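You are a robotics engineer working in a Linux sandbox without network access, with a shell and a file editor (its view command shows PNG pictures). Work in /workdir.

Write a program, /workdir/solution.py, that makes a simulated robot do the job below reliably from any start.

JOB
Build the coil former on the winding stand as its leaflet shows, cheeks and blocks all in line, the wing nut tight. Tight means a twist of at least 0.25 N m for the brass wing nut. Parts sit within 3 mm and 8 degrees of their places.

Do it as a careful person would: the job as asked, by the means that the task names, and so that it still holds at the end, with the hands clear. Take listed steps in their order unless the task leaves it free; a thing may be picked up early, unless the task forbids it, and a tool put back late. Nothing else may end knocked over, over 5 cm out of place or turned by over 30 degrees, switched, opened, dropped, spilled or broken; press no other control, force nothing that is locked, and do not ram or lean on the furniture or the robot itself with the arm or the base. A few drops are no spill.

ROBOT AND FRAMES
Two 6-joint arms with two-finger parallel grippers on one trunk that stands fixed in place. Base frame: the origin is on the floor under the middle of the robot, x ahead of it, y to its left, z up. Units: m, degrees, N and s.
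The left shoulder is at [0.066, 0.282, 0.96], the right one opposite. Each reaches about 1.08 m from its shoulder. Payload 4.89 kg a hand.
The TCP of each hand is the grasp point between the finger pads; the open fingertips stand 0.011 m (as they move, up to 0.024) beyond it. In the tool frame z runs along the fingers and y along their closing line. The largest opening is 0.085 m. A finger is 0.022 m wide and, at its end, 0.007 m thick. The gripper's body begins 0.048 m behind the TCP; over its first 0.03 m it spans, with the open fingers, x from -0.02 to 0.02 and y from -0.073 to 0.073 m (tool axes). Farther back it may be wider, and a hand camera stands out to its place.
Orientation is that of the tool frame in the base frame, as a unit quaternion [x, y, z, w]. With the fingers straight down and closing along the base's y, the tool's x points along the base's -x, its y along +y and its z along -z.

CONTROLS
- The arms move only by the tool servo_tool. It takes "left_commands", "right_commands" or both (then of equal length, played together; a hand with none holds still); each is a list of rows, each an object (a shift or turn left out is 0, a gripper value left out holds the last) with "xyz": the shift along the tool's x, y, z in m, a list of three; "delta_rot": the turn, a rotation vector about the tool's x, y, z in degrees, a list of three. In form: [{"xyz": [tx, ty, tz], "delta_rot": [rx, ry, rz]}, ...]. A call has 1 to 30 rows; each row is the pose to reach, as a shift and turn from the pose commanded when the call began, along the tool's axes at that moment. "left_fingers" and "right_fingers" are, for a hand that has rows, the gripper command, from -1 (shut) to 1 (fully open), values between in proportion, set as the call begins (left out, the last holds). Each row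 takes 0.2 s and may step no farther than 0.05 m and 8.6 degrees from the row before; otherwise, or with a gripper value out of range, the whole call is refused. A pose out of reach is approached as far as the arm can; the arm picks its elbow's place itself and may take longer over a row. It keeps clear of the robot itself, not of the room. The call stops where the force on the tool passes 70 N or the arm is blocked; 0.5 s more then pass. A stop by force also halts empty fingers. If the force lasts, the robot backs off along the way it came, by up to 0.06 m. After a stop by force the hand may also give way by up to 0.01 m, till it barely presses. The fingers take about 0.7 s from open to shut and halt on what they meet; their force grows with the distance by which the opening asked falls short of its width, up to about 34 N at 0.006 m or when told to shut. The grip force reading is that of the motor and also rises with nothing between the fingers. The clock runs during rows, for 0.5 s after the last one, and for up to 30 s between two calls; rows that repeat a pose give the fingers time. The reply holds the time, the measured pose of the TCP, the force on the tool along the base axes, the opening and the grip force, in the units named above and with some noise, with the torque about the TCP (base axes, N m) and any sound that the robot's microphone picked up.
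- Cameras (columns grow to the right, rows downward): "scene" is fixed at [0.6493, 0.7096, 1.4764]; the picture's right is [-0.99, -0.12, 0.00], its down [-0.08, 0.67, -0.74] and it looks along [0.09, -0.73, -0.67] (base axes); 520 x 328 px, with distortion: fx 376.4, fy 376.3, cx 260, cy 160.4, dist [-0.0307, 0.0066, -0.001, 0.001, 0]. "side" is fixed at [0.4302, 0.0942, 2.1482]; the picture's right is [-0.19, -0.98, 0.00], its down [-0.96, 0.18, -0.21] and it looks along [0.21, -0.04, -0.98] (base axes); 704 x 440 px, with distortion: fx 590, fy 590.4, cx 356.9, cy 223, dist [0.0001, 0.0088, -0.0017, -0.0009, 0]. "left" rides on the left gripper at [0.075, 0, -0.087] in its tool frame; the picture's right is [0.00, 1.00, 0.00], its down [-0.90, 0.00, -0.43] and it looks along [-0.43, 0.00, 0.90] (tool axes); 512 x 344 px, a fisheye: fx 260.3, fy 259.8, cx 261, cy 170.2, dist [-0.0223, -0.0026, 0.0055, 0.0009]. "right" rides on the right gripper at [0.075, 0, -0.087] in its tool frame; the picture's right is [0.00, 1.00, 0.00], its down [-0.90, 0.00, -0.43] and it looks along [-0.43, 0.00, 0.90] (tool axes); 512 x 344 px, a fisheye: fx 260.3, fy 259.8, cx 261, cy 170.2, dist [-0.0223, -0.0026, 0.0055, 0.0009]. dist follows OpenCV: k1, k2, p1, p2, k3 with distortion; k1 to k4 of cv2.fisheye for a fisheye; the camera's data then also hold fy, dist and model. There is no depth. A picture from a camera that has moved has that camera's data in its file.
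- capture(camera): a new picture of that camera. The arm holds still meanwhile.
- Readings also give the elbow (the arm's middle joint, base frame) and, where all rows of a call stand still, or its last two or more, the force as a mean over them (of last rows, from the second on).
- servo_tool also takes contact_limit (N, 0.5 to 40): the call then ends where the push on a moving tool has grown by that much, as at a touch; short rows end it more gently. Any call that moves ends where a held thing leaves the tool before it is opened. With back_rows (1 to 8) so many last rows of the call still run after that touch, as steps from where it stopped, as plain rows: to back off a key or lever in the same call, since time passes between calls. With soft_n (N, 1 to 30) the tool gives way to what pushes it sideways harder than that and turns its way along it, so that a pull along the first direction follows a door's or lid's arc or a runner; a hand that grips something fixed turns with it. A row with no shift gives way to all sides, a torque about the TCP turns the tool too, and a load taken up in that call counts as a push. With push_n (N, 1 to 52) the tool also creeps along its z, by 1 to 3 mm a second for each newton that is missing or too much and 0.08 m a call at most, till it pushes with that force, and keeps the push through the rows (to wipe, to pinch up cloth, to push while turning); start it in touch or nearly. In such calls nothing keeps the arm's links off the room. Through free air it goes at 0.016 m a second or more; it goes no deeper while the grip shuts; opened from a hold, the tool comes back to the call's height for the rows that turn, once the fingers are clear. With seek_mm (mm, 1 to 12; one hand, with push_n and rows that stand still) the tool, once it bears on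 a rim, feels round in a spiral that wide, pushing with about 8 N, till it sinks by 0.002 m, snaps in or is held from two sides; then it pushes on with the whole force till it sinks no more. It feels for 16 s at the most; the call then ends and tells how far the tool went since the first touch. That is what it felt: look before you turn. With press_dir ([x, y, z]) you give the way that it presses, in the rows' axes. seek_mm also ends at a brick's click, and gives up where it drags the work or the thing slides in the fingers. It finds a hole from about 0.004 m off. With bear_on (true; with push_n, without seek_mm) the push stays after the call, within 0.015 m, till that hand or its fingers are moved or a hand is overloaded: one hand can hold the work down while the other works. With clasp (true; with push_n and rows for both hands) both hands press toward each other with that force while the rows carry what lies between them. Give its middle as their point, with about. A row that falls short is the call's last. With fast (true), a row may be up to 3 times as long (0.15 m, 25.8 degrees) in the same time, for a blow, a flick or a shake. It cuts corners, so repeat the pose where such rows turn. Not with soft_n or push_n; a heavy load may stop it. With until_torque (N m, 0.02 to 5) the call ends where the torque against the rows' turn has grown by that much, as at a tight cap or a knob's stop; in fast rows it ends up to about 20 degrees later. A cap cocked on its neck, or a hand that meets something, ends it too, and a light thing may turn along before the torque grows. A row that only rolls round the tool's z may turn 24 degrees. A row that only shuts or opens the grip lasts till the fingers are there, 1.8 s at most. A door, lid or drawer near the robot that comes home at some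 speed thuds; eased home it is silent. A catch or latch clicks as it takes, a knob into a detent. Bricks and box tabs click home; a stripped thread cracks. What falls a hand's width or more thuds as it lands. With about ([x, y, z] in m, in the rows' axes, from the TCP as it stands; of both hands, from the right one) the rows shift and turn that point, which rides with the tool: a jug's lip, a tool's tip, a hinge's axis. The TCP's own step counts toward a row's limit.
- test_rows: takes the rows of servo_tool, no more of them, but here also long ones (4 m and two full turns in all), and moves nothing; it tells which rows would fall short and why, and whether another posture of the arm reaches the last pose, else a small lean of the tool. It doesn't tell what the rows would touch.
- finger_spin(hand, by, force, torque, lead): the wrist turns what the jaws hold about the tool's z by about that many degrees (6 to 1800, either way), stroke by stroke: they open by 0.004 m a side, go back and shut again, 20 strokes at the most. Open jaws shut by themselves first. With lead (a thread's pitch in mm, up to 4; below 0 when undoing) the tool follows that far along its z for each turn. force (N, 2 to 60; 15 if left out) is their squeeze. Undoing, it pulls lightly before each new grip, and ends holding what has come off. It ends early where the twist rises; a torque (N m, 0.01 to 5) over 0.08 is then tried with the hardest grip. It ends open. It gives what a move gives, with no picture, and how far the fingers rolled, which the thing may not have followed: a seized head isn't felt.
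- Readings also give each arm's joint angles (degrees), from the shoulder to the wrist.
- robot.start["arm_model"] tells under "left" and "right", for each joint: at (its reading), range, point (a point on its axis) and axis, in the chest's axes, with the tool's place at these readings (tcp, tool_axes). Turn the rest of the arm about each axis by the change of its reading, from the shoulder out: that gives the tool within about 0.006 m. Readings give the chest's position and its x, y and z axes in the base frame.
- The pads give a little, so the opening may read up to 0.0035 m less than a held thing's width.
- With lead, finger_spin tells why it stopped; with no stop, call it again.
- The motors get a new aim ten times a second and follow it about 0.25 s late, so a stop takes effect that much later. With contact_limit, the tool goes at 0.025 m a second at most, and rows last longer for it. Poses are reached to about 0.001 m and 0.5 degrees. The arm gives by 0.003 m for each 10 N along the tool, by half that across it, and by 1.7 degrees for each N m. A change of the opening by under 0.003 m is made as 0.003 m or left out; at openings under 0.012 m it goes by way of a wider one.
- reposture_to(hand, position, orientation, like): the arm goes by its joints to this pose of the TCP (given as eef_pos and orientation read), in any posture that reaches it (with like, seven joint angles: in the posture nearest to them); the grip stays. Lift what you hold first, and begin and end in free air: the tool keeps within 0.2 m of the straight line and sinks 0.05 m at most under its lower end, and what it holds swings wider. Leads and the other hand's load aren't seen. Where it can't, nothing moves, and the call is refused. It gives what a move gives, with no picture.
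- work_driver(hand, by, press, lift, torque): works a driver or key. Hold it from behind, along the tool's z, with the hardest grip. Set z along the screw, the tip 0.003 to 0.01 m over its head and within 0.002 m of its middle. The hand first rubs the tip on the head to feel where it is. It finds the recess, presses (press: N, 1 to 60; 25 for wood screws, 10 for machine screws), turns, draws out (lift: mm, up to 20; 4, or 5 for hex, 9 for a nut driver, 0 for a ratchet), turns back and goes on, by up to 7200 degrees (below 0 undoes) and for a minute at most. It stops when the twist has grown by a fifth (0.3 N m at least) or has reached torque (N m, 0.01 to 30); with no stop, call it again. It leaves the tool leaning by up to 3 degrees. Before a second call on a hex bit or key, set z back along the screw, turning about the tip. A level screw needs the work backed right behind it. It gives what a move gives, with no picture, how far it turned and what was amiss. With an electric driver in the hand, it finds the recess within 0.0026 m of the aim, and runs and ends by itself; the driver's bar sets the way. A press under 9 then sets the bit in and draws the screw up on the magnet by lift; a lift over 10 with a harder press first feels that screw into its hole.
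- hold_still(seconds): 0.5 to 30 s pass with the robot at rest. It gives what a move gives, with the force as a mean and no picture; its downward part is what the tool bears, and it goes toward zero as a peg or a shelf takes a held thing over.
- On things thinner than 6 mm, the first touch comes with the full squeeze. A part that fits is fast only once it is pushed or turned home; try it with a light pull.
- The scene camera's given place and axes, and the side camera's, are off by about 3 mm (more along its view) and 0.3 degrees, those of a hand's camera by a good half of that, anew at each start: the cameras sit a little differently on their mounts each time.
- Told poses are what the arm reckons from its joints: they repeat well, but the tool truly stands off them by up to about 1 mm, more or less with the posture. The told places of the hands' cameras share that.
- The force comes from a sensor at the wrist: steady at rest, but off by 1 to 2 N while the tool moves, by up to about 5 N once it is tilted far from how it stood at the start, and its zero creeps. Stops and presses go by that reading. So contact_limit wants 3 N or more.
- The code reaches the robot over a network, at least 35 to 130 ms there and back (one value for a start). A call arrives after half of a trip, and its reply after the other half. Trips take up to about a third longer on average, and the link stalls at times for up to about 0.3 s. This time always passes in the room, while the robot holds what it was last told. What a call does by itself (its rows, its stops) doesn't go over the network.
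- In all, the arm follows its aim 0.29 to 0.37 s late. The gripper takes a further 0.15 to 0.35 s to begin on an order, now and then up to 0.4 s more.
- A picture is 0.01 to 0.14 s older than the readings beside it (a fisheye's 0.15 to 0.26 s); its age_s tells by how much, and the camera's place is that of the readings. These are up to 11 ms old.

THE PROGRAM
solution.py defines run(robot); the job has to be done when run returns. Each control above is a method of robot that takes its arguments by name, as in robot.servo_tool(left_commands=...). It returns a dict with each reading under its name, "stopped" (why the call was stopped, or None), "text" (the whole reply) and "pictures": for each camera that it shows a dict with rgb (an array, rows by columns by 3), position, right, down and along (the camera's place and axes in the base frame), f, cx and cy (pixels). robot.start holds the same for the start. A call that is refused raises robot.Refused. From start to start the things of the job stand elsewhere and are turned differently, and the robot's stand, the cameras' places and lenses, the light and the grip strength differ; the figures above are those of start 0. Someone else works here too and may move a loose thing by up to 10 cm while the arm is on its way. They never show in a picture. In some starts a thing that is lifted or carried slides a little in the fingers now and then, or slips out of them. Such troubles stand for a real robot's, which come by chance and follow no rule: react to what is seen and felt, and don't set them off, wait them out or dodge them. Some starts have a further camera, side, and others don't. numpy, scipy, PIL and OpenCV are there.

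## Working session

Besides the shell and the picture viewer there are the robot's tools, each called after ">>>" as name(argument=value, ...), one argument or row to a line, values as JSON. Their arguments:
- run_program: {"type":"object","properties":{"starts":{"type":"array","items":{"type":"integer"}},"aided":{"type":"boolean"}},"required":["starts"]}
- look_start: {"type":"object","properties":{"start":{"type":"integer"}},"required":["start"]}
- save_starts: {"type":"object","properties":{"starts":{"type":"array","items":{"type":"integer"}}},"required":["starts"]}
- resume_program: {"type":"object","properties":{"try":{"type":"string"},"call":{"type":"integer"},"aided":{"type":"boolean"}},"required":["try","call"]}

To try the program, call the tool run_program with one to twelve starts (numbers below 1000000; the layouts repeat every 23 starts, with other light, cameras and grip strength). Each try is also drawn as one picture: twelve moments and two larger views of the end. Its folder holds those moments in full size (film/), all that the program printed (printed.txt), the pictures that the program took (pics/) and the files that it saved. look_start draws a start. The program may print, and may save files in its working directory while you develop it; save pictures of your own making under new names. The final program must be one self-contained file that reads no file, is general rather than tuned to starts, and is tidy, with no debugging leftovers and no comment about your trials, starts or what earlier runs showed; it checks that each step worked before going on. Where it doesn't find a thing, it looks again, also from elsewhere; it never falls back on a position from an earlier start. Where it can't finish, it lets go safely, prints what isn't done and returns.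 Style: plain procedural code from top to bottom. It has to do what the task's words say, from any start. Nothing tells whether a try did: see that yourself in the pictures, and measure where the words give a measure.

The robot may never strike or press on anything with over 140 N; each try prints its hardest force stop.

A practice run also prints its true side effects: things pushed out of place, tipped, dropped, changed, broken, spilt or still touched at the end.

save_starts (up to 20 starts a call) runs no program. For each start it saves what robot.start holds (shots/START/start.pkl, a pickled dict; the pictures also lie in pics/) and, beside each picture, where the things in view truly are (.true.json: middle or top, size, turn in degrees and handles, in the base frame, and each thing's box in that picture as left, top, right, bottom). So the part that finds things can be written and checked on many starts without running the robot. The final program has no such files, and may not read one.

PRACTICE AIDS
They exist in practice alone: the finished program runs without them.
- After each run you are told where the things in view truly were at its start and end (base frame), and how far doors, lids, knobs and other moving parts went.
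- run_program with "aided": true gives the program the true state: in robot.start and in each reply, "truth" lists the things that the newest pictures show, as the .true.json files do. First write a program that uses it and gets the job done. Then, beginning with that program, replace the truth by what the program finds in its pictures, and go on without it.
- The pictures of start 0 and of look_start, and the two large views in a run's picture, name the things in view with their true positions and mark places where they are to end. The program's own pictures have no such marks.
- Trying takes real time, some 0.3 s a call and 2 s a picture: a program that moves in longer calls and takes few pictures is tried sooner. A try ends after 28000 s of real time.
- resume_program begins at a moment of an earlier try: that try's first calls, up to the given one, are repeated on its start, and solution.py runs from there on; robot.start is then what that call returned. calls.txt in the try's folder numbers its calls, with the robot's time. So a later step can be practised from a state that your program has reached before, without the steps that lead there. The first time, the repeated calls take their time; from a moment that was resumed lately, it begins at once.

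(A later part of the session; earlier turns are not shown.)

>>> run_program(
  starts=[3,4,6,15,17,20],
  aided=true,
)

```text
start 3: the program ran to its end; ended at 822 s after 304 calls; force stops 0; side effects: none; picture: runs/015_start3/film.png
truly, at the start (base frame, m): large former cheek middle [0.357, 0.101, 0.75], turned 93.0 degrees; large former block middle [0.817, 0.165, 0.736], turned -1.0 degrees; large former cheek middle [0.481, -0.049, 0.75], turned 95.0 degrees; medium former block middle [0.943, 0.137, 0.736], turned 9.0 degrees; medium former cheek middle [0.371, -0.059, 0.75], turned 97.0 degrees; small former block middle [0.611, -0.028, 0.736], turned -102.0 degrees; small former cheek middle [0.467, 0.11, 0.75], turned 99.0 degrees; steel clamp collar middle [0.836, -0.082, 0.735], turned -150.0 degrees; brass wing nut middle [0.82, 0.247, 0.742], turned -81.0 degrees; coil former leaflet middle [0.533, 0.33, 0.863], turned -4.0 degrees; ribbed parts board middle [0.419, 0.026, 0.739], turned 5.0 degrees; white wire spool middle [0.93, 0.4, 0.763], turned 0.0 degrees
truly, at the end (base frame, m): large former cheek middle [0.64, 0.1, 0.8], turned -180.0 degrees; large former block middle [0.64, 0.1, 0.791], turned 180.0 degrees; large former cheek middle [0.64, 0.1, 0.782], turned 180.0 degrees; medium former block middle [0.64, 0.1, 0.809], turned 0.0 degrees; medium former cheek middle [0.64, 0.1, 0.818], turned -180.0 degrees; small former block middle [0.64, 0.1, 0.827], turned 0.0 degrees; small former cheek middle [0.64, 0.1, 0.836], turned -180.0 degrees; steel clamp collar middle [0.64, 0.1, 0.844], turned 95.0 degrees; brass wing nut middle [0.64, 0.1, 0.863], turned 127.0 degrees; coil former leaflet middle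 [0.533, 0.33, 0.863], turned -4.0 degrees
truly, parts that move: brown spares mailer left inner wall turns from 90 (shut) to 0 (open) degrees: -0 at the start, -0 to -0 on the way, -0 at the end; brown spares mailer left wall top turns from 90 (shut) to 0 (open) degrees: -0 at the start, -0 to -0 on the way, -0 at the end; brown spares mailer left back ear turns from 90 (shut) to 0 (open) degrees: 0 at the start, 0 to 0 on the way, 0 at the end; brown spares mailer left lid wing turns from 90 (shut) to 0 (open) degrees: 0 at the start, 0 to 0 on the way, 0 at the end
  * relocate ['medium block'] 96
  * relocate ['medium block'] 102
  * relocate ['medium block'] 108
  * drag ['medium block'] 115
  * relocate ['medium block'] 117
  !! call 124 ['stopped in row 4 (right hand): the held thing left the tool; the commanded pose is now the measured one']
  * put_down ['right'] 125
  * relocate ['medium block'] 128
  * drag ['wing nut'] 202
  * relocate ['wing nut'] 205
  on stand wing nut 0.70 <[ -0.    0.2 127. ] yaw 19.0 tilt 0.0>
  !! call 298 ['stopped in row 3 (right hand): the held thing left the tool; the commanded pose is now the measured one']
  twist 0.95 0
  !! call 299 ['stopped in row 1 (right hand): the held thing left the tool; the commanded pose is now the measured one']
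  on stand wing nut 0.77 <[  0.    0.2 117.2] yaw 126.6 tilt 0.1>
The coil former is built and its wing nut is tight.
calls 304 looks 54 real 706 cpu 54

start 4: the program ran to its end; ended at 521 s after 212 calls; force stops 0; side effects: none; picture: runs/015_start4/film.png
truly, at the start (base frame, m): large former cheek middle [0.932, 0.208, 0.75], turned -4.0 degrees; large former block middle [0.685, -0.245, 0.736], turned -117.0 degrees; large former cheek middle [0.769, 0.103, 0.75], turned -2.0 degrees; medium former block middle [0.966, -0.275, 0.736], turned -87.0 degrees; medium former cheek middle [0.773, 0.213, 0.75], turned 0.0 degrees; small former block middle [0.771, -0.06, 0.736], turned 3.0 degrees; small former cheek middle [0.929, 0.098, 0.75], turned 2.0 degrees; steel clamp collar middle [0.918, -0.039, 0.735], turned 17.0 degrees; brass wing nut middle [0.644, -0.44, 0.742], turned 55.0 degrees
truly, at the end (base frame, m): large former cheek middle [0.85, -0.09, 0.8], turned -90.0 degrees; large former block middle [0.85, -0.091, 0.791], turned -90.0 degrees; large former cheek middle [0.85, -0.09, 0.782], turned 90.0 degrees; medium former block middle [0.85, -0.091, 0.809], turned -89.0 degrees; medium former cheek middle [0.85, -0.09, 0.818], turned 90.0 degrees; small former block middle [0.85, -0.091, 0.827], turned -89.0 degrees; small former cheek middle [0.85, -0.091, 0.836], turned -89.0 degrees; steel clamp collar middle [0.85, -0.09, 0.843], turned -2.0 degrees; brass wing nut middle [1.023, -0.059, 0.741], turned -38.0 degrees
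truly, parts that move: brown spares mailer left inner wall turns from 90 (shut) to 0 (open) degrees: -0 at the start, -0 to -0 on the way, -0 at the end; brown spares mailer left wall top turns from 90 (shut) to 0 (open) degrees: -0 at the start, -0 to -0 on the way, -0 at the end; brown spares mailer left front ear turns from 90 (shut) to 0 (open) degrees: -0 at the start, -0 to -0 on the way, -0 at the end; brown spares mailer left outer wall turns from 90 (shut) to 0 (open) degrees: -0 at the start, -0 to -0 on the way, -0 at the end; brown spares mailer left back ear turns from 90 (shut) to 0 (open) degrees: 0 at the start, 0 to 0 on the way, 0 at the end
  * drag ['collar'] 152
  * relocate ['collar'] 155
  !! call 196 ['heard: thud']
Stopped: no hand can get at the wing nut. Not done: mounting the wing nut, tightening the wing nut.
calls 212 looks 47 real 502 cpu 46

start 6: the program ran to its end; ended at 669 s after 260 calls; force stops 0; side effects: none; picture: runs/015_start6/film.png
truly, at the start (base frame, m): large former cheek middle [0.864, 0.328, 0.75], turned 22.0 degrees; large former block middle [0.771, -0.363, 0.736], turned 10.0 degrees; large former cheek middle [0.761, 0.163, 0.75], turned 24.0 degrees; medium former block middle [0.777, 0.013, 0.736], turned -89.0 degrees; medium former cheek middle [0.717, 0.264, 0.75], turned 26.0 degrees; small former block middle [0.946, -0.083, 0.736], turned -131.0 degrees; small former cheek middle [0.908, 0.227, 0.75], turned 28.0 degrees; steel clamp collar middle [0.711, -0.167, 0.735], turned 29.0 degrees; brass wing nut middle [0.658, -0.258, 0.742], turned 39.0 degrees
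truly, at the end (base frame, m): large former cheek middle [0.85, 0.01, 0.8], turned -90.0 degrees; large former block middle [0.85, 0.009, 0.791], turned -90.0 degrees; large former cheek middle [0.85, 0.01, 0.782], turned 89.0 degrees; medium former block middle [0.85, 0.01, 0.809], turned 90.0 degrees; medium former cheek middle [0.85, 0.009, 0.818], turned 90.0 degrees; small former block middle [0.85, 0.009, 0.827], turned -90.0 degrees; small former cheek middle [0.85, 0.01, 0.836], turned -91.0 degrees; steel clamp collar middle [0.85, 0.01, 0.844], turned -85.0 degrees; brass wing nut middle [0.85, 0.01, 0.863], turned 116.0 degrees
truly, parts that move: brown spares mailer left inner wall turns from 90 (shut) to 0 (open) degrees: -0 at the start, -0 to -0 on the way, -0 at the end; brown spares mailer left wall top turns from 90 (shut) to 0 (open) degrees: -0 at the start, -0 to -0 on the way, -0 at the end; brown spares mailer left outer wall turns from 90 (shut) to 0 (open) degrees: -0 at the start, -0 to -0 on the way, -0 at the end; brown spares mailer left front ear turns from 90 (shut) to 0 (open) degrees: -0 at the start, -0 to -0 on the way, -0 at the end; brown spares mailer left back ear turns from 90 (shut) to 0 (open) degrees: 0 at the start, 0 to 0 on the way, 0 at the end
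  * drag ['medium block'] 91
  * relocate ['medium block'] 94
  on stand wing nut 0.77 <[  0.   -0.  128.4] yaw 99.5 tilt 0.0>
  !! call 252 ['stopped in row 3 (left hand): the held thing left the tool; the commanded pose is now the measured one']
  twist 0.67 1
  !! call 254 ['stopped in row 1 (left hand): the held thing left the tool; the commanded pose is now the measured one']
  on stand wing nut 0.80 <[  0.    0.1 117.9] yaw 26.7 tilt 0.1>
The coil former is built and its wing nut is tight.
calls 260 looks 43 real 597 cpu 40

start 15: the program ran to its end; ended at 698 s after 273 calls; force stops 0; side effects: none; picture: runs/015_start15/film.png
truly, at the start (base frame, m): large former cheek middle [0.959, 0.265, 0.75], turned -19.0 degrees; large former block middle [0.84, -0.142, 0.736], turned -56.0 degrees; large former cheek middle [0.774, 0.207, 0.75], turned -17.0 degrees; medium former block middle [0.727, -0.258, 0.736], turned -113.0 degrees; medium former cheek middle [0.806, 0.312, 0.75], turned -15.0 degrees; small former block middle [0.716, 0.005, 0.736], turned 50.0 degrees; small former cheek middle [0.927, 0.16, 0.75], turned -13.0 degrees; steel clamp collar middle [0.802, -0.006, 0.735], turned -19.0 degrees; brass wing nut middle [0.828, -0.266, 0.742], turned -48.0 degrees; ribbed parts board middle [0.866, 0.236, 0.739], turned -107.0 degrees
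truly, at the end (base frame, m): large former cheek middle [0.9, 0.01, 0.8], turned -90.0 degrees; large former block middle [0.9, 0.01, 0.791], turned -90.0 degrees; large former cheek middle [0.9, 0.01, 0.782], turned 90.0 degrees; medium former block middle [0.9, 0.01, 0.809], turned 90.0 degrees; medium former cheek middle [0.9, 0.01, 0.818], turned 90.0 degrees; small former block middle [0.9, 0.01, 0.827], turned 90.0 degrees; small former cheek middle [0.9, 0.01, 0.836], turned -90.0 degrees; steel clamp collar middle [0.9, 0.01, 0.844], turned -136.0 degrees; brass wing nut middle [0.9, 0.01, 0.863], turned 62.0 degrees
truly, parts that move: brown spares mailer left inner wall turns from 90 (shut) to 0 (open) degrees: -0 at the start, -0 to -0 on the way, -0 at the end; brown spares mailer left wall top turns from 90 (shut) to 0 (open) degrees: -0 at the start, -0 to -0 on the way, -0 at the end; brown spares mailer left outer wall turns from 90 (shut) to 0 (open) degrees: -0 at the start, -0 to -0 on the way, -0 at the end; brown spares mailer left front ear turns from 90 (shut) to 0 (open) degrees: -0 at the start, -0 to -0 on the way, -0 at the end; brown spares mailer left back ear turns from 90 (shut) to 0 (open) degrees: 0 at the start, 0 to 0 on the way, 0 at the end
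  !! call 88 ['heard: thud', 'stopped in row 5 (left hand): the held thing left the tool; the commanded pose is now the measured one']
  * put_down ['left'] 89
  * relocate ['second large cheek'] 91
  on stand wing nut 0.73 <[  0.2   0.  126.6] yaw 77.9 tilt 0.1>
  twist 0.47000000000000003 1
  !! call 268 ['stopped in row 1 (left hand): the held thing left the tool; the commanded pose is now the measured one']
  on stand wing nut 0.82 <[ -0.    0.  117.8] yaw 151.8 tilt 0.1>
The coil former is built and its wing nut is tight.
calls 273 looks 45 real 615 cpu 35

start 17: the program ran to its end; ended at 734 s after 301 calls; force stops 0; side effects: none; picture: runs/015_start17/film.png
truly, at the start (base frame, m): large former cheek middle [0.925, 0.224, 0.75], turned -5.0 degrees; large former block middle [0.725, -0.362, 0.736], turned 156.0 degrees; large former cheek middle [0.759, 0.123, 0.75], turned -3.0 degrees; medium former block middle [0.971, -0.248, 0.736], turned 101.0 degrees; medium former cheek middle [0.765, 0.233, 0.75], turned -1.0 degrees; small former block middle [0.873, -0.209, 0.736], turned 165.0 degrees; small former cheek middle [0.919, 0.115, 0.75], turned 1.0 degrees; steel clamp collar middle [0.741, -0.073, 0.735], turned -144.0 degrees; brass wing nut middle [0.726, -0.156, 0.742], turned 35.0 degrees
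truly, at the end (base frame, m): large former cheek middle [0.85, -0.09, 0.8], turned -90.0 degrees; large former block middle [0.85, -0.09, 0.791], turned 90.0 degrees; large former cheek middle [0.85, -0.09, 0.782], turned 90.0 degrees; medium former block middle [0.85, -0.09, 0.809], turned -90.0 degrees; medium former cheek middle [0.85, -0.09, 0.818], turned 89.0 degrees; small former block middle [0.85, -0.09, 0.827], turned -90.0 degrees; small former cheek middle [0.85, -0.09, 0.836], turned -91.0 degrees; steel clamp collar middle [0.85, -0.09, 0.844], turned -4.0 degrees; brass wing nut middle [0.85, -0.09, 0.863], turned 112.0 degrees
truly, parts that move: brown spares mailer left inner wall turns from 90 (shut) to 0 (open) degrees: -0 at the start, -0 to -0 on the way, -0 at the end; brown spares mailer left wall top turns from 90 (shut) to 0 (open) degrees: -0 at the start, -0 to -0 on the way, -0 at the end; brown spares mailer left outer wall turns from 90 (shut) to 0 (open) degrees: -0 at the start, -0 to -0 on the way, -0 at the end; brown spares mailer left front ear turns from 90 (shut) to 0 (open) degrees: -0 at the start, -0 to -0 on the way, -0 at the end; brown spares mailer left back ear turns from 90 (shut) to 0 (open) degrees: 0 at the start, 0 to 0 on the way, 0 at the end
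  * drag ['medium block'] 109
  * relocate ['medium block'] 111
  !! call 133 ['heard: thud', 'stopped in row 12 (left hand): the held thing left the tool; the commanded pose is now the measured one']
  * put_down ['left'] 134
  * relocate ['medium cheek'] 136
  on stand wing nut 0.63 <[  0.1  -0.  127.9] yaw 99.8 tilt 0.2>
  !! call 294 ['stopped in row 3 (right hand): the held thing left the tool; the commanded pose is now the measured one']
  twist 0.72 1
  !! call 296 ['stopped in row 1 (right hand): the held thing left the tool; the commanded pose is now the measured one']
  on stand wing nut 0.79 <[  0.   -0.  118.4] yaw 22.1 tilt 0.0>
The coil former is built and its wing nut is tight.
calls 301 looks 47 real 623 cpu 40

start 20: the program ran to its end; ended at 665 s after 261 calls; force stops 0; side effects: none; picture: runs/015_start20/film.png
truly, at the start (base frame, m): large former cheek middle [0.38, 0.139, 0.75], turned 72.0 degrees; large former block middle [0.621, -0.087, 0.736], turned -162.0 degrees; large former cheek middle [0.441, -0.046, 0.75], turned 74.0 degrees; medium former block middle [0.772, 0.176, 0.736], turned 90.0 degrees; medium former cheek middle [0.335, -0.015, 0.75], turned 76.0 degrees; small former block middle [0.733, -0.068, 0.736], turned 28.0 degrees; small former cheek middle [0.485, 0.108, 0.75], turned 78.0 degrees; steel clamp collar middle [0.768, 0.047, 0.735], turned -113.0 degrees; brass wing nut middle [0.926, 0.036, 0.742], turned 135.0 degrees; coil former leaflet middle [0.586, 0.37, 0.863], turned 6.0 degrees; ribbed parts board middle [0.41, 0.047, 0.739], turned -16.0 degrees
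truly, at the end (base frame, m): large former cheek middle [0.64, 0.1, 0.8], turned -180.0 degrees; large former block middle [0.64, 0.1, 0.791], turned 180.0 degrees; large former cheek middle [0.64, 0.1, 0.782], turned 180.0 degrees; medium former block middle [0.64, 0.1, 0.809], turned -180.0 degrees; medium former cheek middle [0.64, 0.1, 0.818], turned -180.0 degrees; small former block middle [0.64, 0.1, 0.827], turned 0.0 degrees; small former cheek middle [0.64, 0.1, 0.836], turned -180.0 degrees; steel clamp collar middle [0.64, 0.1, 0.844], turned -22.0 degrees; brass wing nut middle [0.64, 0.1, 0.863], turned 162.0 degrees; coil former leaflet middle [0.586, 0.37, 0.863], turned 6.0 degrees
truly, parts that move: brown spares mailer left inner wall turns from 90 (shut) to 0 (open) degrees: -0 at the start, -0 to -0 on the way, -0 at the end; brown spares mailer left wall top turns from 90 (shut) to 0 (open) degrees: -0 at the start, -0 to -0 on the way, -0 at the end; brown spares mailer left outer wall turns from 90 (shut) to 0 (open) degrees: -0 at the start, -0 to -0 on the way, -0 at the end
  * put_down ['right'] 164
  on stand wing nut 0.69 <[ -0.   0. 126.] yaw -1.7 tilt 0.0>
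  !! call 254 ['stopped in row 3 (left hand): the held thing left the tool; the commanded pose is now the measured one']
  twist 0.67 1
  !! call 256 ['stopped in row 1 (left hand): the held thing left the tool; the commanded pose is now the measured one']
  on stand wing nut 0.70 <[  0.    0.2 117.4] yaw 162.5 tilt 0.1>
The coil former is built and its wing nut is tight.
calls 261 looks 43 real 622 cpu 35
```

```bash
cd /workdir && echo == 4; sed -n '/^best_grip(wing nut)/,$p' runs/015_start4/trace.txt | grep -v "^best_grip.*None" | head -60 | cut -c1-260; echo == 3; sed -n '/^best_grip(medium block)/,$p' runs/015_start3/trace.txt | head -24 | cut -c1-300
```

```text
== 4
best_grip(wing nut) @168 -> [right, <[ 654.  -444.6  754.2] yaw 144.6 tilt 140.0>, 0.0720]
   [look 38 call 171] right ['f', 'pick', 'approach']
  recheck wing nut seen 0.74 colour 1.00 <[ 632.6 -430.8  741.5] yaw 55.3 tilt 90.0> 20
recheck(wing nut) @171 -> True
best_grip(wing nut) @171 -> [right, <[ 653.9 -445.6  754.2] yaw 145.3 tilt 140.0>, 0.0720]
   [call 173] t 440.6 right 9 [0.6537, -0.4456, 0.7548] F [-0.1, 2.7, -1.0] T [-0.25, 0.07, 0.2] gap 0.0725 0.0 j7 11.9 
feel_to(right) @173 -> 0.0006
   [call 174] t 442.5 right 3 [0.6539, -0.4457, 0.7549] F [-0.6, 2.8, 1.6] T [-0.21, 0.12, 0.19] gap 0.0535 36.6 j7 11.7 
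set_gap(right) @174 -> 0.0535
pick(wing nut) @175 -> right
   [call 176] t 447.8 right 16 [0.8359, -0.0942, 0.9146] F [1.0, -0.6, -1.7] T [0.03, 0.04, 0.03] gap 0.0535 36.8 j7 -5.1 
   [look 39 call 177] right ['deliver', 'f', 'inspect_grip']
  wing nut right lean 50: seen 0.68 0.77 change [-1.2  0.4  1.7] [-0.1 -1.7  0.8] y [0.6]
inspect_grip(right) @177 -> True
   [call 178] t 449.6 right 4 [0.836, -0.0963, 0.8923] F [1.4, -0.7, -1.2] T [0.02, 0.12, 0.08] gap 0.0535 36.4 j7 -6.0 
   [call 179] t 452.0 right 10 [0.8352, -0.0949, 0.8875] F [1.4, -0.4, -0.2] T [0.0, 0.06, 0.02] gap 0.0535 36.4 j7 -6.0 stopped in row 9 (right hand): the force on the tool changed by as much as was asked; the commanded pose now lies on the row's line, as far
feel_to(right) @179 -> 0.0025
    stop [-0.5  0.4  2.5] [0.  0.3 1. ] True
   [call 180] t 452.9 right 1 [0.8353, -0.0948, 0.8878] F [1.0, -0.1, -0.5] T [0.0, 0.03, 0.0] gap 0.0535 37.2 j7 -6.0 
   [call 181] t 454.6 right 6 [0.835, -0.095, 0.8876] F [1.3, 0.0, 0.1] T [-0.01, 0.04, -0.02] gap 0.0535 37.3 j7 -6.1 stopped in row 6 (right hand): the force on the tool changed by as much as was asked; the commanded pose now lies on the row's line, as far a
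feel_to(right) @181 -> 0.0026
    stop [-0.7  0.3  2.6] [-0.1  0.7  1.3] True
   [call 182] t 455.4 right 1 [0.835, -0.095, 0.8876] F [0.9, 0.0, -0.5] T [-0.02, 0.03, -0.02] gap 0.0535 37.2 j7 -6.1 
   [call 183] t 457.3 right 6 [0.8352, -0.095, 0.8874] F [0.8, 0.1, -0.5] T [-0.01, 0.04, -0.02] gap 0.0535 37.3 j7 -6.0 stopped in row 6 (right hand): the force on the tool changed by as much as was asked; the commanded pose now lies on the row's line, as far
feel_to(right) @183 -> 0.0024
    stop [-0.5  0.3  2.4] [-0.6  0.8  0.7] True
   [call 184] t 458.5 right 3 [0.8358, -0.0951, 0.8963] F [1.0, -0.6, -1.4] T [0.03, 0.06, 0.03] gap 0.0535 36.6 j7 -6.1 
   [call 185] t 459.4 right 1 [0.8358, -0.095, 0.9134] F [0.6, 0.2, -1.5] T [-0.06, 0.02, -0.07] gap 0.0535 36.7 j7 -6.1 
   [look 40 call 186] right ['deliver', 'f', 'inspect_grip']
  wing nut right lean 48: seen 0.71 0.79 change [-2.1 -0.1  2.3] [-0.  -0.  -0.1] y [0.4]
inspect_grip(right) @186 -> True
   [call 187] t 461.2 right 4 [0.8331, -0.0969, 0.8927] F [1.0, -0.7, -1.5] T [0.03, 0.07, 0.07] gap 0.0535 36.9 j7 -6.1 
   [call 188] t 463.9 right 10 [0.8329, -0.0963, 0.8875] F [0.9, -0.4, -0.1] T [0.01, 0.08, 0.01] gap 0.0535 37.1 j7 -5.7 stopped in row 10 (right hand): the force on the tool changed by as much as was asked; the commanded pose now lies on the row's line, as f
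feel_to(right) @188 -> 0.0025
    stop [ 0.2 -0.   2.5] [-0.1  0.3  1.4] True
   [call 189] t 464.8 right 1 [0.8324, -0.0951, 0.8874] F [0.8, 0.2, -0.4] T [-0.04, 0.07, -0.03] gap 0.0535 36.4 j7 -6.0 
   [call 190] t 466.5 right 6 [0.8323, -0.096, 0.8873] F [1.3, 0.0, 0.1] T [-0.01, 0.06, -0.01] gap 0.0535 36.7 j7 -6.1 stopped in row 6 (right hand): the force on the tool changed by as much as was asked; the commanded pose now lies on the row's line, as far 
feel_to(right) @190 -> 0.0023
    stop [-0.4  0.3  2.3] [0.3 0.7 1.6] True
   [call 191] t 467.4 right 1 [0.8322, -0.096, 0.8873] F [0.4, 0.0, -0.7] T [-0.03, 0.0, -0.05] gap 0.0535 37.3 j7 -5.6 
   [call 192] t 469.3 right 6 [0.8323, -0.096, 0.8873] F [1.6, 0.0, -0.2] T [0.0, 0.0, -0.02] gap 0.0535 37.0 j7 -6.1 stopped in row 6 (right hand): the force on the tool changed by as much as was asked; the commanded pose now lies on the row's line, as far al
feel_to(right) @192 -> 0.0023
    stop [-0.4  0.3  2.3] [0.6 0.7 1.3] True
   [call 193] t 476.8 right 3 [0.8325, -0.0982, 0.8814] F [1.6, 0.0, 0.6] T [-0.05, 0.01, -0.06] gap 0.0532 35.9 j7 -7.0 the right tool went since the first touch: [0.0002, -0.0022, -0.0058] stopped in row 3 (right hand): it sank and bears again, or is held fr
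   [call 194] t 477.6 right 1 [0.8327, -0.0979, 0.8815] F [1.0, 0.2, -0.9] T [-0.02, -0.01, -0.02] gap 0.0532 36.4 j7 -6.2 
   [call 195] t 478.5 right 1 [0.8326, -0.0979, 0.8815] F [1.6, 0.6, -0.8] T [-0.01, 0.01, -0.01] gap 0.0532 36.0 j7 -6.1 
feel_to(right) @195 -> -0.0035
    stop [-0.1 -1.6 -3.5] [0.6 1.3 0.7] False
   [call 196] t 480.1 right 3 [0.8327, -0.0979, 0.8816] F [0.8, -0.2, -0.4] T [-0.02, 0.07, 0.0] gap 0.068 0.1 j7 -6.2 heard: thud
set_gap(right) @196 -> 0.0680
   [call 197] t 481.4 right 3 [0.8327, -0.098, 0.9126] F [1.0, -0.4, -0.9] T [0.02, 0.04, 0.02] gap 0.068 0.0 j7 -6.2 
deliver(right) @197 -> True
mount(wing nut) @197 -> None
   [look 41 call 199] right ['fasten_nut', 'see_on_stand', 'look_at']
   [look 42 call 201] right ['fasten_nut', 'see_on_stand', 'look_at']
   [look 43 call 203] right ['f', 'survey', 'look_at']
   [look 44 call 205] right ['f', 'survey', 'look_at']
   [look 45 call 208] left ['f', 'survey', 'look_at']
   [look 46 call 211] right ['survey', 'assign', 'look_at']
  recheck wing nut seen 0.64 colour 0.94 <[1033.2  -43.7  745.8] yaw -28.5 tilt 118.0> 19
== 3
best_grip(medium block) @90 -> [right, <[914.8 132.4 757.2] yaw -171.0 tilt 150.0>, 0.0525]
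   [look 28 call 93] right ['f', 'pick', 'approach']
  recheck medium block seen 0.97 colour 1.00 <[945.8 135.9 730.1] yaw 8.7 tilt 0.1> 3
recheck(medium block) @93 -> True
best_grip(medium block) @93 -> None
pick(medium block) @93 -> None
   [look 29 call 96] left ['f', 'relocate', 'look_at']
  recheck medium block seen 0.96 colour 1.00 <[943.  137.2 730.1] yaw 9.0 tilt 0.1> 3
recheck(medium block) @96 -> True
relocate(medium block) @96 -> None
best_grip(medium block) @96 -> [right, <[914.7 132.7 757.2] yaw -171.0 tilt 150.0>, 0.0525]
   [look 30 call 99] right ['f', 'pick', 'approach']
  recheck medium block seen 0.98 colour 1.00 <[945.1 135.8 730.1] yaw 8.7 tilt 0.1> 3
recheck(medium block) @99 -> True
best_grip(medium block) @99 -> None
pick(medium block) @99 -> None
   [look 31 call 102] left ['f', 'relocate', 'look_at']
  recheck medium block seen 0.95 colour 1.00 <[943.1 137.2 730.1] yaw 9.2 tilt 0.1> 3
recheck(medium block) @102 -> True
relocate(medium block) @102 -> None
best_grip(medium block) @102 -> [right, <[914.8 132.6 757.2] yaw -170.8 tilt 150.0>, 0.0525]
   [look 32 call 105] right ['f', 'pick', 'approach']
  recheck medium block seen 0.97 colour 1.00 <[946.3 136.1 730.2] yaw 8.6 tilt 0.2> 3
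recheck(medium block) @105 -> True
```

```bash
cd /workdir && for s in 3 6 15 17 20; do echo == $s; tail -n 14 runs/015_start$s/trace.txt | head -11 | cut -c1-250; done; grep -h "lean" runs/015_start*/trace.txt
```

```text
== 3
   [call 293] t 793.9 right 1 [0.6414, 0.1004, 0.8798] F [0.0, -0.9, -0.8] T [0.17, 0.02, -0.01] gap 0.0288 0.0 j7 105.0 
   [call 294] t 795.8 right 3 [0.6414, 0.1002, 0.8788] F [-0.4, -1.1, 0.0] T [0.19, -0.04, 0.0] gap 0.0679 0.0 j7 105.0 
set_gap(right) @294 -> 0.0679
   [call 295] t 798.8 right 11 [0.6407, 0.1002, 0.8793] F [1.1, -0.7, -1.2] T [0.12, 0.16, 0.01] gap 0.0679 0.2 j7 -107.2 
   [call 296] t 800.7 right 3 [0.6407, 0.1002, 0.8795] F [0.9, -0.4, -0.4] T [0.09, 0.12, 0.01] gap 0.0288 0.0 j7 -107.2 
set_gap(right) @296 -> 0.0288
   [call 297] t 806.3 right 30 [0.6405, 0.0995, 0.8793] F [-0.1, -0.9, -0.4] T [0.15, 0.1, 0.58] gap 0.03 16.5 j7 -49.6 stopped in row 25 (right hand): the torque grew by the amount asked; the commanded pose is now the measured one
   [call 298] t 808.3 right 3 [0.6399, 0.1, 0.8784] F [-1.0, -0.1, -0.8] T [0.11, 0.01, 0.96] gap 0.0295 26.2 j7 -49.5 stopped in row 3 (right hand): the held thing left the tool; the commanded pose is now the measured one
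   [call 299] t 809.1 right 1 [0.6424, 0.0992, 0.8784] F [0.0, -0.5, 0.0] T [0.1, -0.02, -0.01] gap 0.0307 1.0 j7 -58.4 stopped in row 1 (right hand): the held thing left the tool; the commanded pose is now the measured one
   [call 300] t 811.2 right 3 [0.6424, 0.0992, 0.8783] F [0.4, -0.4, 0.1] T [0.07, 0.04, 0.0] gap 0.0679 0.0 j7 -58.4 
set_gap(right) @300 -> 0.0679
== 6
   [call 247] t 629.0 left 11 [0.8508, 0.0092, 0.8809] F [0.1, 0.3, -0.2] T [-0.02, 0.01, -0.01] gap 0.0679 0.1 j7 106.9 
   [call 248] t 631.0 left 3 [0.8507, 0.0092, 0.8809] F [0.4, 0.1, -0.1] T [0.01, 0.05, -0.02] gap 0.0293 0.1 j7 107.0 
set_gap(left) @248 -> 0.0293
   [call 249] t 637.7 left 30 [0.85, 0.01, 0.8793] F [0.7, 0.0, -0.4] T [0.02, 0.1, 0.03] gap 0.0296 0.9 j7 32.2 
   [call 250] t 644.4 left 30 [0.85, 0.0097, 0.8794] F [0.1, 0.3, 0.0] T [-0.03, 0.02, 0.04] gap 0.0296 0.2 j7 -42.8 
   [call 251] t 649.2 left 29 [0.85, 0.0096, 0.8798] F [-0.7, 0.1, -0.4] T [0.0, 0.06, 0.56] gap 0.03 17.7 j7 -90.1 stopped in row 22 (left hand): the torque grew by the amount asked; the commanded pose is now the measured one
   [call 252] t 650.6 left 3 [0.8502, 0.0092, 0.8801] F [0.3, 0.4, -0.5] T [-0.04, 0.04, 0.0] gap 0.0347 1.9 j7 -91.9 stopped in row 3 (left hand): the held thing left the tool; the commanded pose is now the measured one
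   [call 253] t 651.9 left 3 [0.8501, 0.0093, 0.8802] F [-0.7, 0.6, -0.5] T [-0.21, -0.11, 0.66] gap 0.0312 17.0 j7 -91.8 
   [call 254] t 653.0 left 1 [0.8501, 0.0103, 0.8797] F [0.2, -0.3, -0.4] T [0.04, 0.03, 0.0] gap 0.0254 0.0 j7 -82.7 stopped in row 1 (left hand): the held thing left the tool; the commanded pose is now the measured one
   [call 255] t 654.9 left 3 [0.8502, 0.0104, 0.8797] F [0.2, -0.1, -0.2] T [0.01, 0.04, 0.0] gap 0.0686 0.0 j7 -82.7 
set_gap(left) @255 -> 0.0686
== 15
   [call 262] t 672.7 left 3 [0.9002, 0.0107, 0.8784] F [-0.2, -0.5, 0.2] T [0.04, -0.01, -0.01] gap 0.0683 0.0 j7 -104.9 
set_gap(left) @262 -> 0.0683
   [call 263] t 675.6 left 11 [0.8998, 0.0114, 0.8784] F [-0.5, -0.3, -0.4] T [-0.01, -0.06, -0.01] gap 0.0683 0.1 j7 107.0 
   [call 264] t 677.6 left 3 [0.8997, 0.0114, 0.8787] F [-0.1, -0.7, 0.0] T [0.07, -0.01, -0.01] gap 0.0292 0.1 j7 106.8 
set_gap(left) @264 -> 0.0292
   [call 265] t 684.3 left 30 [0.8983, 0.0105, 0.8786] F [-0.2, -0.4, 0.0] T [0.04, 0.04, 0.11] gap 0.0308 3.1 j7 36.3 stopped in row 30 (left hand): the torque grew by the amount asked; the commanded pose is now the measured one
   [call 266] t 685.6 left 3 [0.8984, 0.0106, 0.8785] F [-2.6, -1.3, 0.3] T [0.11, 0.18, 0.33] gap 0.0316 3.7 j7 35.1 
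   [call 267] t 686.9 left 3 [0.8985, 0.0107, 0.8785] F [-6.7, -0.9, 1.1] T [-0.04, 0.34, 0.46] gap 0.0324 5.5 j7 34.2 
   [call 268] t 688.7 left 1 [0.9009, 0.0111, 0.8786] F [-1.0, -0.1, 0.6] T [0.05, -0.04, 0.0] gap 0.0297 1.0 j7 43.4 stopped in row 1 (left hand): the held thing left the tool; the commanded pose is now the measured one
   [call 269] t 690.7 left 3 [0.9009, 0.0111, 0.8785] F [-0.4, -0.4, 0.3] T [0.04, -0.05, 0.0] gap 0.0683 0.0 j7 43.4 
set_gap(left) @269 -> 0.0683
== 17
   [call 290] t 709.5 right 3 [0.8502, -0.0904, 0.8801] F [0.1, -0.8, 0.3] T [0.12, 0.02, -0.01] gap 0.0679 0.0 j7 104.8 
set_gap(right) @290 -> 0.0679
   [call 291] t 712.3 right 11 [0.8502, -0.0903, 0.8801] F [0.0, -0.9, -0.3] T [0.14, -0.01, -0.02] gap 0.0679 0.0 j7 -107.3 
   [call 292] t 714.4 right 3 [0.8502, -0.0903, 0.8801] F [0.7, -0.9, -0.7] T [0.14, 0.09, -0.01] gap 0.0293 0.1 j7 -107.1 
set_gap(right) @292 -> 0.0293
   [call 293] t 719.6 right 30 [0.8503, -0.0901, 0.8784] F [0.2, -0.7, -0.1] T [0.1, 0.03, 0.52] gap 0.0299 16.7 j7 -53.5 stopped in row 24 (right hand): the torque grew by the amount asked; the commanded pose is now the measured one
   [call 294] t 720.7 right 3 [0.8502, -0.0901, 0.8785] F [-0.3, -0.4, 0.0] T [0.14, 0.08, 0.27] gap 0.0313 7.5 j7 -52.1 stopped in row 3 (right hand): the held thing left the tool; the commanded pose is now the measured one
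   [call 295] t 722.0 right 3 [0.8502, -0.09, 0.8786] F [1.0, -0.7, -0.4] T [-0.18, -0.05, 0.7] gap 0.0304 18.3 j7 -52.2 
   [call 296] t 723.0 right 1 [0.8502, -0.0909, 0.8785] F [0.2, -0.6, -0.3] T [0.08, 0.02, -0.01] gap 0.0371 1.5 j7 -61.2 stopped in row 1 (right hand): the held thing left the tool; the commanded pose is now the measured one
   [call 297] t 724.9 right 3 [0.8502, -0.0908, 0.8785] F [0.1, -0.6, -0.2] T [0.07, 0.0, -0.01] gap 0.0684 0.0 j7 -61.2 
set_gap(right) @297 -> 0.0684
== 20
   [call 249] t 634.9 left 11 [0.6405, 0.1001, 0.8785] F [0.3, 0.5, 0.3] T [-0.06, 0.07, -0.04] gap 0.0684 0.1 j7 107.3 
   [call 250] t 636.6 left 3 [0.6406, 0.1001, 0.8785] F [0.3, 0.5, 0.0] T [-0.05, 0.07, -0.03] gap 0.0296 0.0 j7 106.8 
set_gap(left) @250 -> 0.0296
   [call 251] t 643.3 left 30 [0.6407, 0.1001, 0.8784] F [0.5, 0.5, 0.5] T [-0.08, 0.07, 0.03] gap 0.0296 0.1 j7 32.3 
   [call 252] t 650.7 left 30 [0.6407, 0.1, 0.8781] F [0.3, 0.6, -0.3] T [-0.1, 0.05, -0.01] gap 0.0316 1.3 j7 -42.6 
   [call 253] t 651.9 left 29 [0.6403, 0.0997, 0.879] F [-0.9, 0.5, 0.5] T [-0.03, 0.17, 0.46] gap 0.0296 13.8 j7 -45.8 stopped in row 4 (left hand): the torque grew by the amount asked; the commanded pose is now the measured one
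   [call 254] t 652.8 left 3 [0.6414, 0.1009, 0.8779] F [1.1, 0.2, 0.6] T [-0.03, 0.17, 0.0] gap 0.0392 0.0 j7 -47.8 stopped in row 3 (left hand): the held thing left the tool; the commanded pose is now the measured one
   [call 255] t 654.1 left 3 [0.6403, 0.0997, 0.878] F [0.9, 0.1, 1.3] T [-0.08, 0.41, 0.63] gap 0.0308 16.7 j7 -47.8 
   [call 256] t 655.2 left 1 [0.6407, 0.1009, 0.8787] F [0.5, 0.7, 0.7] T [-0.11, 0.1, -0.02] gap 0.0292 0.1 j7 -39.1 stopped in row 1 (left hand): the held thing left the tool; the commanded pose is now the measured one
   [call 257] t 657.1 left 3 [0.6407, 0.1009, 0.8787] F [0.6, 0.6, 0.6] T [-0.11, 0.11, -0.02] gap 0.0684 0.1 j7 -39.1 
set_gap(left) @257 -> 0.0684
  first large cheek right lean -40: seen 0.96 0.96 change [-0.4  0.2 -0.3] [-0.1  0.1  0. ] y [0.2]
  large block right lean -30: seen 0.98 0.98 change [0.6 0.4 0.3] [-0.  -0.2 -0. ] y [0.5]
  second large cheek left lean 30: seen 0.74 0.85 change [ 0.6 -0.2  0.6] [ 0.5 -0.2 -0.4] y [0.2]
  medium block right lean -30: seen 0.98 0.98 change [0.3 0.8 0.2] [-0.1 -0.1  0.1] y [0.4]
  medium cheek left lean -30: seen 0.96 0.96 change [-0.4  0.2 -0.2] [-0.2 -0.2  0.3] y [0.4]
  small block left lean -30: seen 0.98 0.98 change [-0.3  0.4 -0.1] [ 0.2  0.1 -0.3] y [-0.2]
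  small cheek left lean 30: seen 0.83 0.83 change [ 1.9  0.4 -1.1] [ 0.3 -0.1  0.2] y [0.1]
  collar left lean -30: seen 0.86 0.86 change [ 0.2 -0.7  0.1] [-0. -0.  0.] y [-0.3]
  wing nut right lean -50: seen 0.71 0.79 change [-0.1  0.8 -0.1] [ 0.8 -0.1 -0.8] y [1.5]
  first large cheek left lean -30: seen 0.37 0.98 change [-3.9  0.7  7.3] [-0.1 -2.5 -0.1] y [0.4]
  first large cheek left lean -32: seen 0.96 0.96 change [-0.1  0.3 -0. ] [-0.   0.1  0. ] y [0.7]
  first large cheek left lean -33: seen 0.97 0.97 change [ 0.1 -0.2  0.1] [-0.1  0.1  0.1] y [0.5]
  large block right lean -30: seen 0.61 0.97 change [-1.1 -0.3  2.4] [ 0.1 -0.4 -0.4] y [0.1]
  second large cheek left lean 30: seen 0.70 0.93 change [-0.2 -1.   1.4] [ 0.7 -0.4 -0.2] y [-0.1]
  medium block right lean -30: seen 0.63 0.98 change [-0.6  0.1  1.7] [ 0.  -0.   0.3] y [0.1]
  medium cheek right lean -30: seen 0.75 0.94 change [-0.8 -0.1  2.6] [ 0.2  2.1 -0.1] y [-0.2]
  small block right lean -10: seen 0.77 0.77 change [ 0.6 -0.3  0.1] [-0.   0.6  0.1] y [-0.4]
  small cheek left lean 30: seen 0.77 0.77 change [ 2.3 -0.3 -1.3] [-0.7  0.4 -1.3] y [-0.1]
  small cheek left lean 31: seen 0.26 0.95 change [0.8 0.1 7. ] [0.5 1.4 1.4] y [-0.1]
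  small cheek left lean 31: seen 0.94 0.94 change [-0.2  0.4  0.1] [ 0.  -0.1 -0.1] y [0.3]
  collar right lean -30: seen 0.80 0.80 change [ 0.2 -0.1  0.1] [-0.   0.   0.1] y [0.1]
  wing nut right lean -50: seen 0.73 0.81 change [ 0.1 -0.4  0.1] [ 0.1  0.1 -0.1] y [-0.2]
  first large cheek left lean -40: seen 0.96 0.96 change [ 0.2 -0.3  0.2] [-0.1 -0.1  0. ] y [-0.2]
  large block left lean -30: seen 0.98 0.98 change [0.4 0.4 0.2] [ 0. -0. -0.] y [0.3]
  second large cheek left lean -30: seen 0.95 0.95 change [-0.  -0.4 -0. ] [ 0.1 -0.  -0.3] y [-0.1]
  medium block left lean -20: seen 0.97 0.97 change [-0.2  0.5 -0.1] [ 0.   0.  -0.1] y [0.6]
  medium cheek left lean -30: seen 0.97 0.97 change [0.2 0.1 0.1] [-0.1  0.   0. ] y [-0.1]
  small block left lean -30: seen 0.98 0.98 change [0.2 0.8 0.1] [ 0.2 -0.2 -0.4] y [0.1]
  small cheek left lean -30: seen 0.82 0.82 change [-0.6  0.1 -0.4] [ 0.2  0.  -0.4] y [0.2]
  collar left lean -31: seen 0.83 0.83 change [-0.1  0.2 -0. ] [-0.1 -0.   0.1] y [0.5]
  wing nut left lean -78: seen 0.82 0.82 change [-0.1  0.  -0.5] [ 0.9 -0.  -0.2] y [0.1]
  first large cheek left lean -40: seen 0.61 0.96 change [-1.8  0.1  3.1] [ 0.2 -0.  -0.1] y [0.3]
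  large block right lean -20: seen 0.97 0.97 change [-0.3  0.5 -0.1] [-0.2  0.3  0.5] y [0.6]
  second large cheek left lean -29: seen 0.55 0.98 change [-1.5  0.5  3.1] [ 0.1 -2.1 -0.2] y [0.5]
  medium block right lean 20: seen 0.87 0.87 change [ 0.6  0.1 -0.2] [0.1 0.2 0.1] y [0.6]
  medium cheek left lean -30: seen 0.95 0.95 change [ 0.1 -0.7  0. ] [ 0.1 -0.  -0.1] y [0.4]
  small block left lean -30: seen 0.87 0.87 change [-0.1  0.2 -0.1] [ 0.1 -0.1 -0.2] y [0.7]
  small cheek left lean -30: seen 0.82 0.82 change [-0.8  0.3 -0.5] [ 0.2 -0.4 -0.3] y [0.3]
  collar left lean -30: seen 0.80 0.80 change [0.4 0.5 0.2] [ 0. -0. -0.] y [0.9]
  wing nut right lean -73: seen 0.66 0.79 change [-1.7 -0.2  1.3] [0.2 2.7 1.1] y [-0.3]
  first large cheek right lean -40: seen 0.98 0.98 change [0.4 0.5 0.4] [ 0.  -0.   0.1] y [-0.2]
  large block right lean -31: seen 0.92 0.92 change [ 1.  -0.1  0.6] [ 0.2  0.2 -0.4] y [0.]
  second large cheek left lean 31: seen 0.83 0.83 change [-0.3  0.4  0.2] [-0.3  0.1  0. ] y [0.2]
  medium block right lean -30: seen 0.68 0.99 change [ 0.9 -0.  -1.5] [ 0.   0.4 -0.3] y [-0.]
  medium cheek left lean -30: seen 0.96 0.96 change [-0.3  0.2 -0.2] [-0.  -0.2 -0. ] y [0.2]
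  small block left lean -30: seen 0.90 0.90 change [-0.   0.1 -0. ] [ 0.  -0.2 -0. ] y [0.2]
  small cheek left lean 30: seen 0.82 0.82 change [ 1.6 -0.2 -0.9] [0.3 0.1 0.3] y [0.2]
  collar left lean -30: seen 0.84 0.84 change [-0.2 -0.1 -0.1] [-0. -0.  0.] y [0.1]
  wing nut right lean 50: seen 0.68 0.77 change [-1.2  0.4  1.7] [-0.1 -1.7  0.8] y [0.6]
  wing nut right lean 48: seen 0.71 0.79 change [-2.1 -0.1  2.3] [-0.  -0.  -0.1] y [0.4]
  first large cheek left lean -40: seen 0.93 0.93 change [ 0.  -0.4  0. ] [ 0.4 -0.2 -0.4] y [0.]
  large block right lean -30: seen 0.99 0.99 change [-0.8  0.3 -0.4] [ 0.  -0.2 -0.1] y [0.3]
  second large cheek left lean 30: seen 0.86 0.86 change [-0.2 -0.1  0.1] [0.3 0.4 0.2] y [-0.2]
  medium block left lean -30: seen 0.85 0.85 change [ 0.1 -0.5  0. ] [-0.   0.4 -0. ] y [-0.2]
  medium cheek left lean -30: seen 0.88 0.88 change [-0.2  0.3 -0.1] [ 0.1  0.1 -0.3] y [0.1]
  small block right lean -30: seen 0.97 0.97 change [0.3 0.9 0.1] [ 0.2  0.  -0.4] y [0.6]
  small cheek left lean -30: seen 0.82 0.82 change [ 0.2 -0.1  0.1] [ 0.2  0.3 -0.4] y [-0.1]
  collar right lean -30: seen 0.87 0.87 change [-0.4 -0.4 -0.2] [ 0.  -0.1 -0. ] y [0.3]
  wing nut right lean -50: seen 0.70 0.78 change [ 0.3 -0.3  0.4] [ 0.2  0.1 -0.2] y [-0.]
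```

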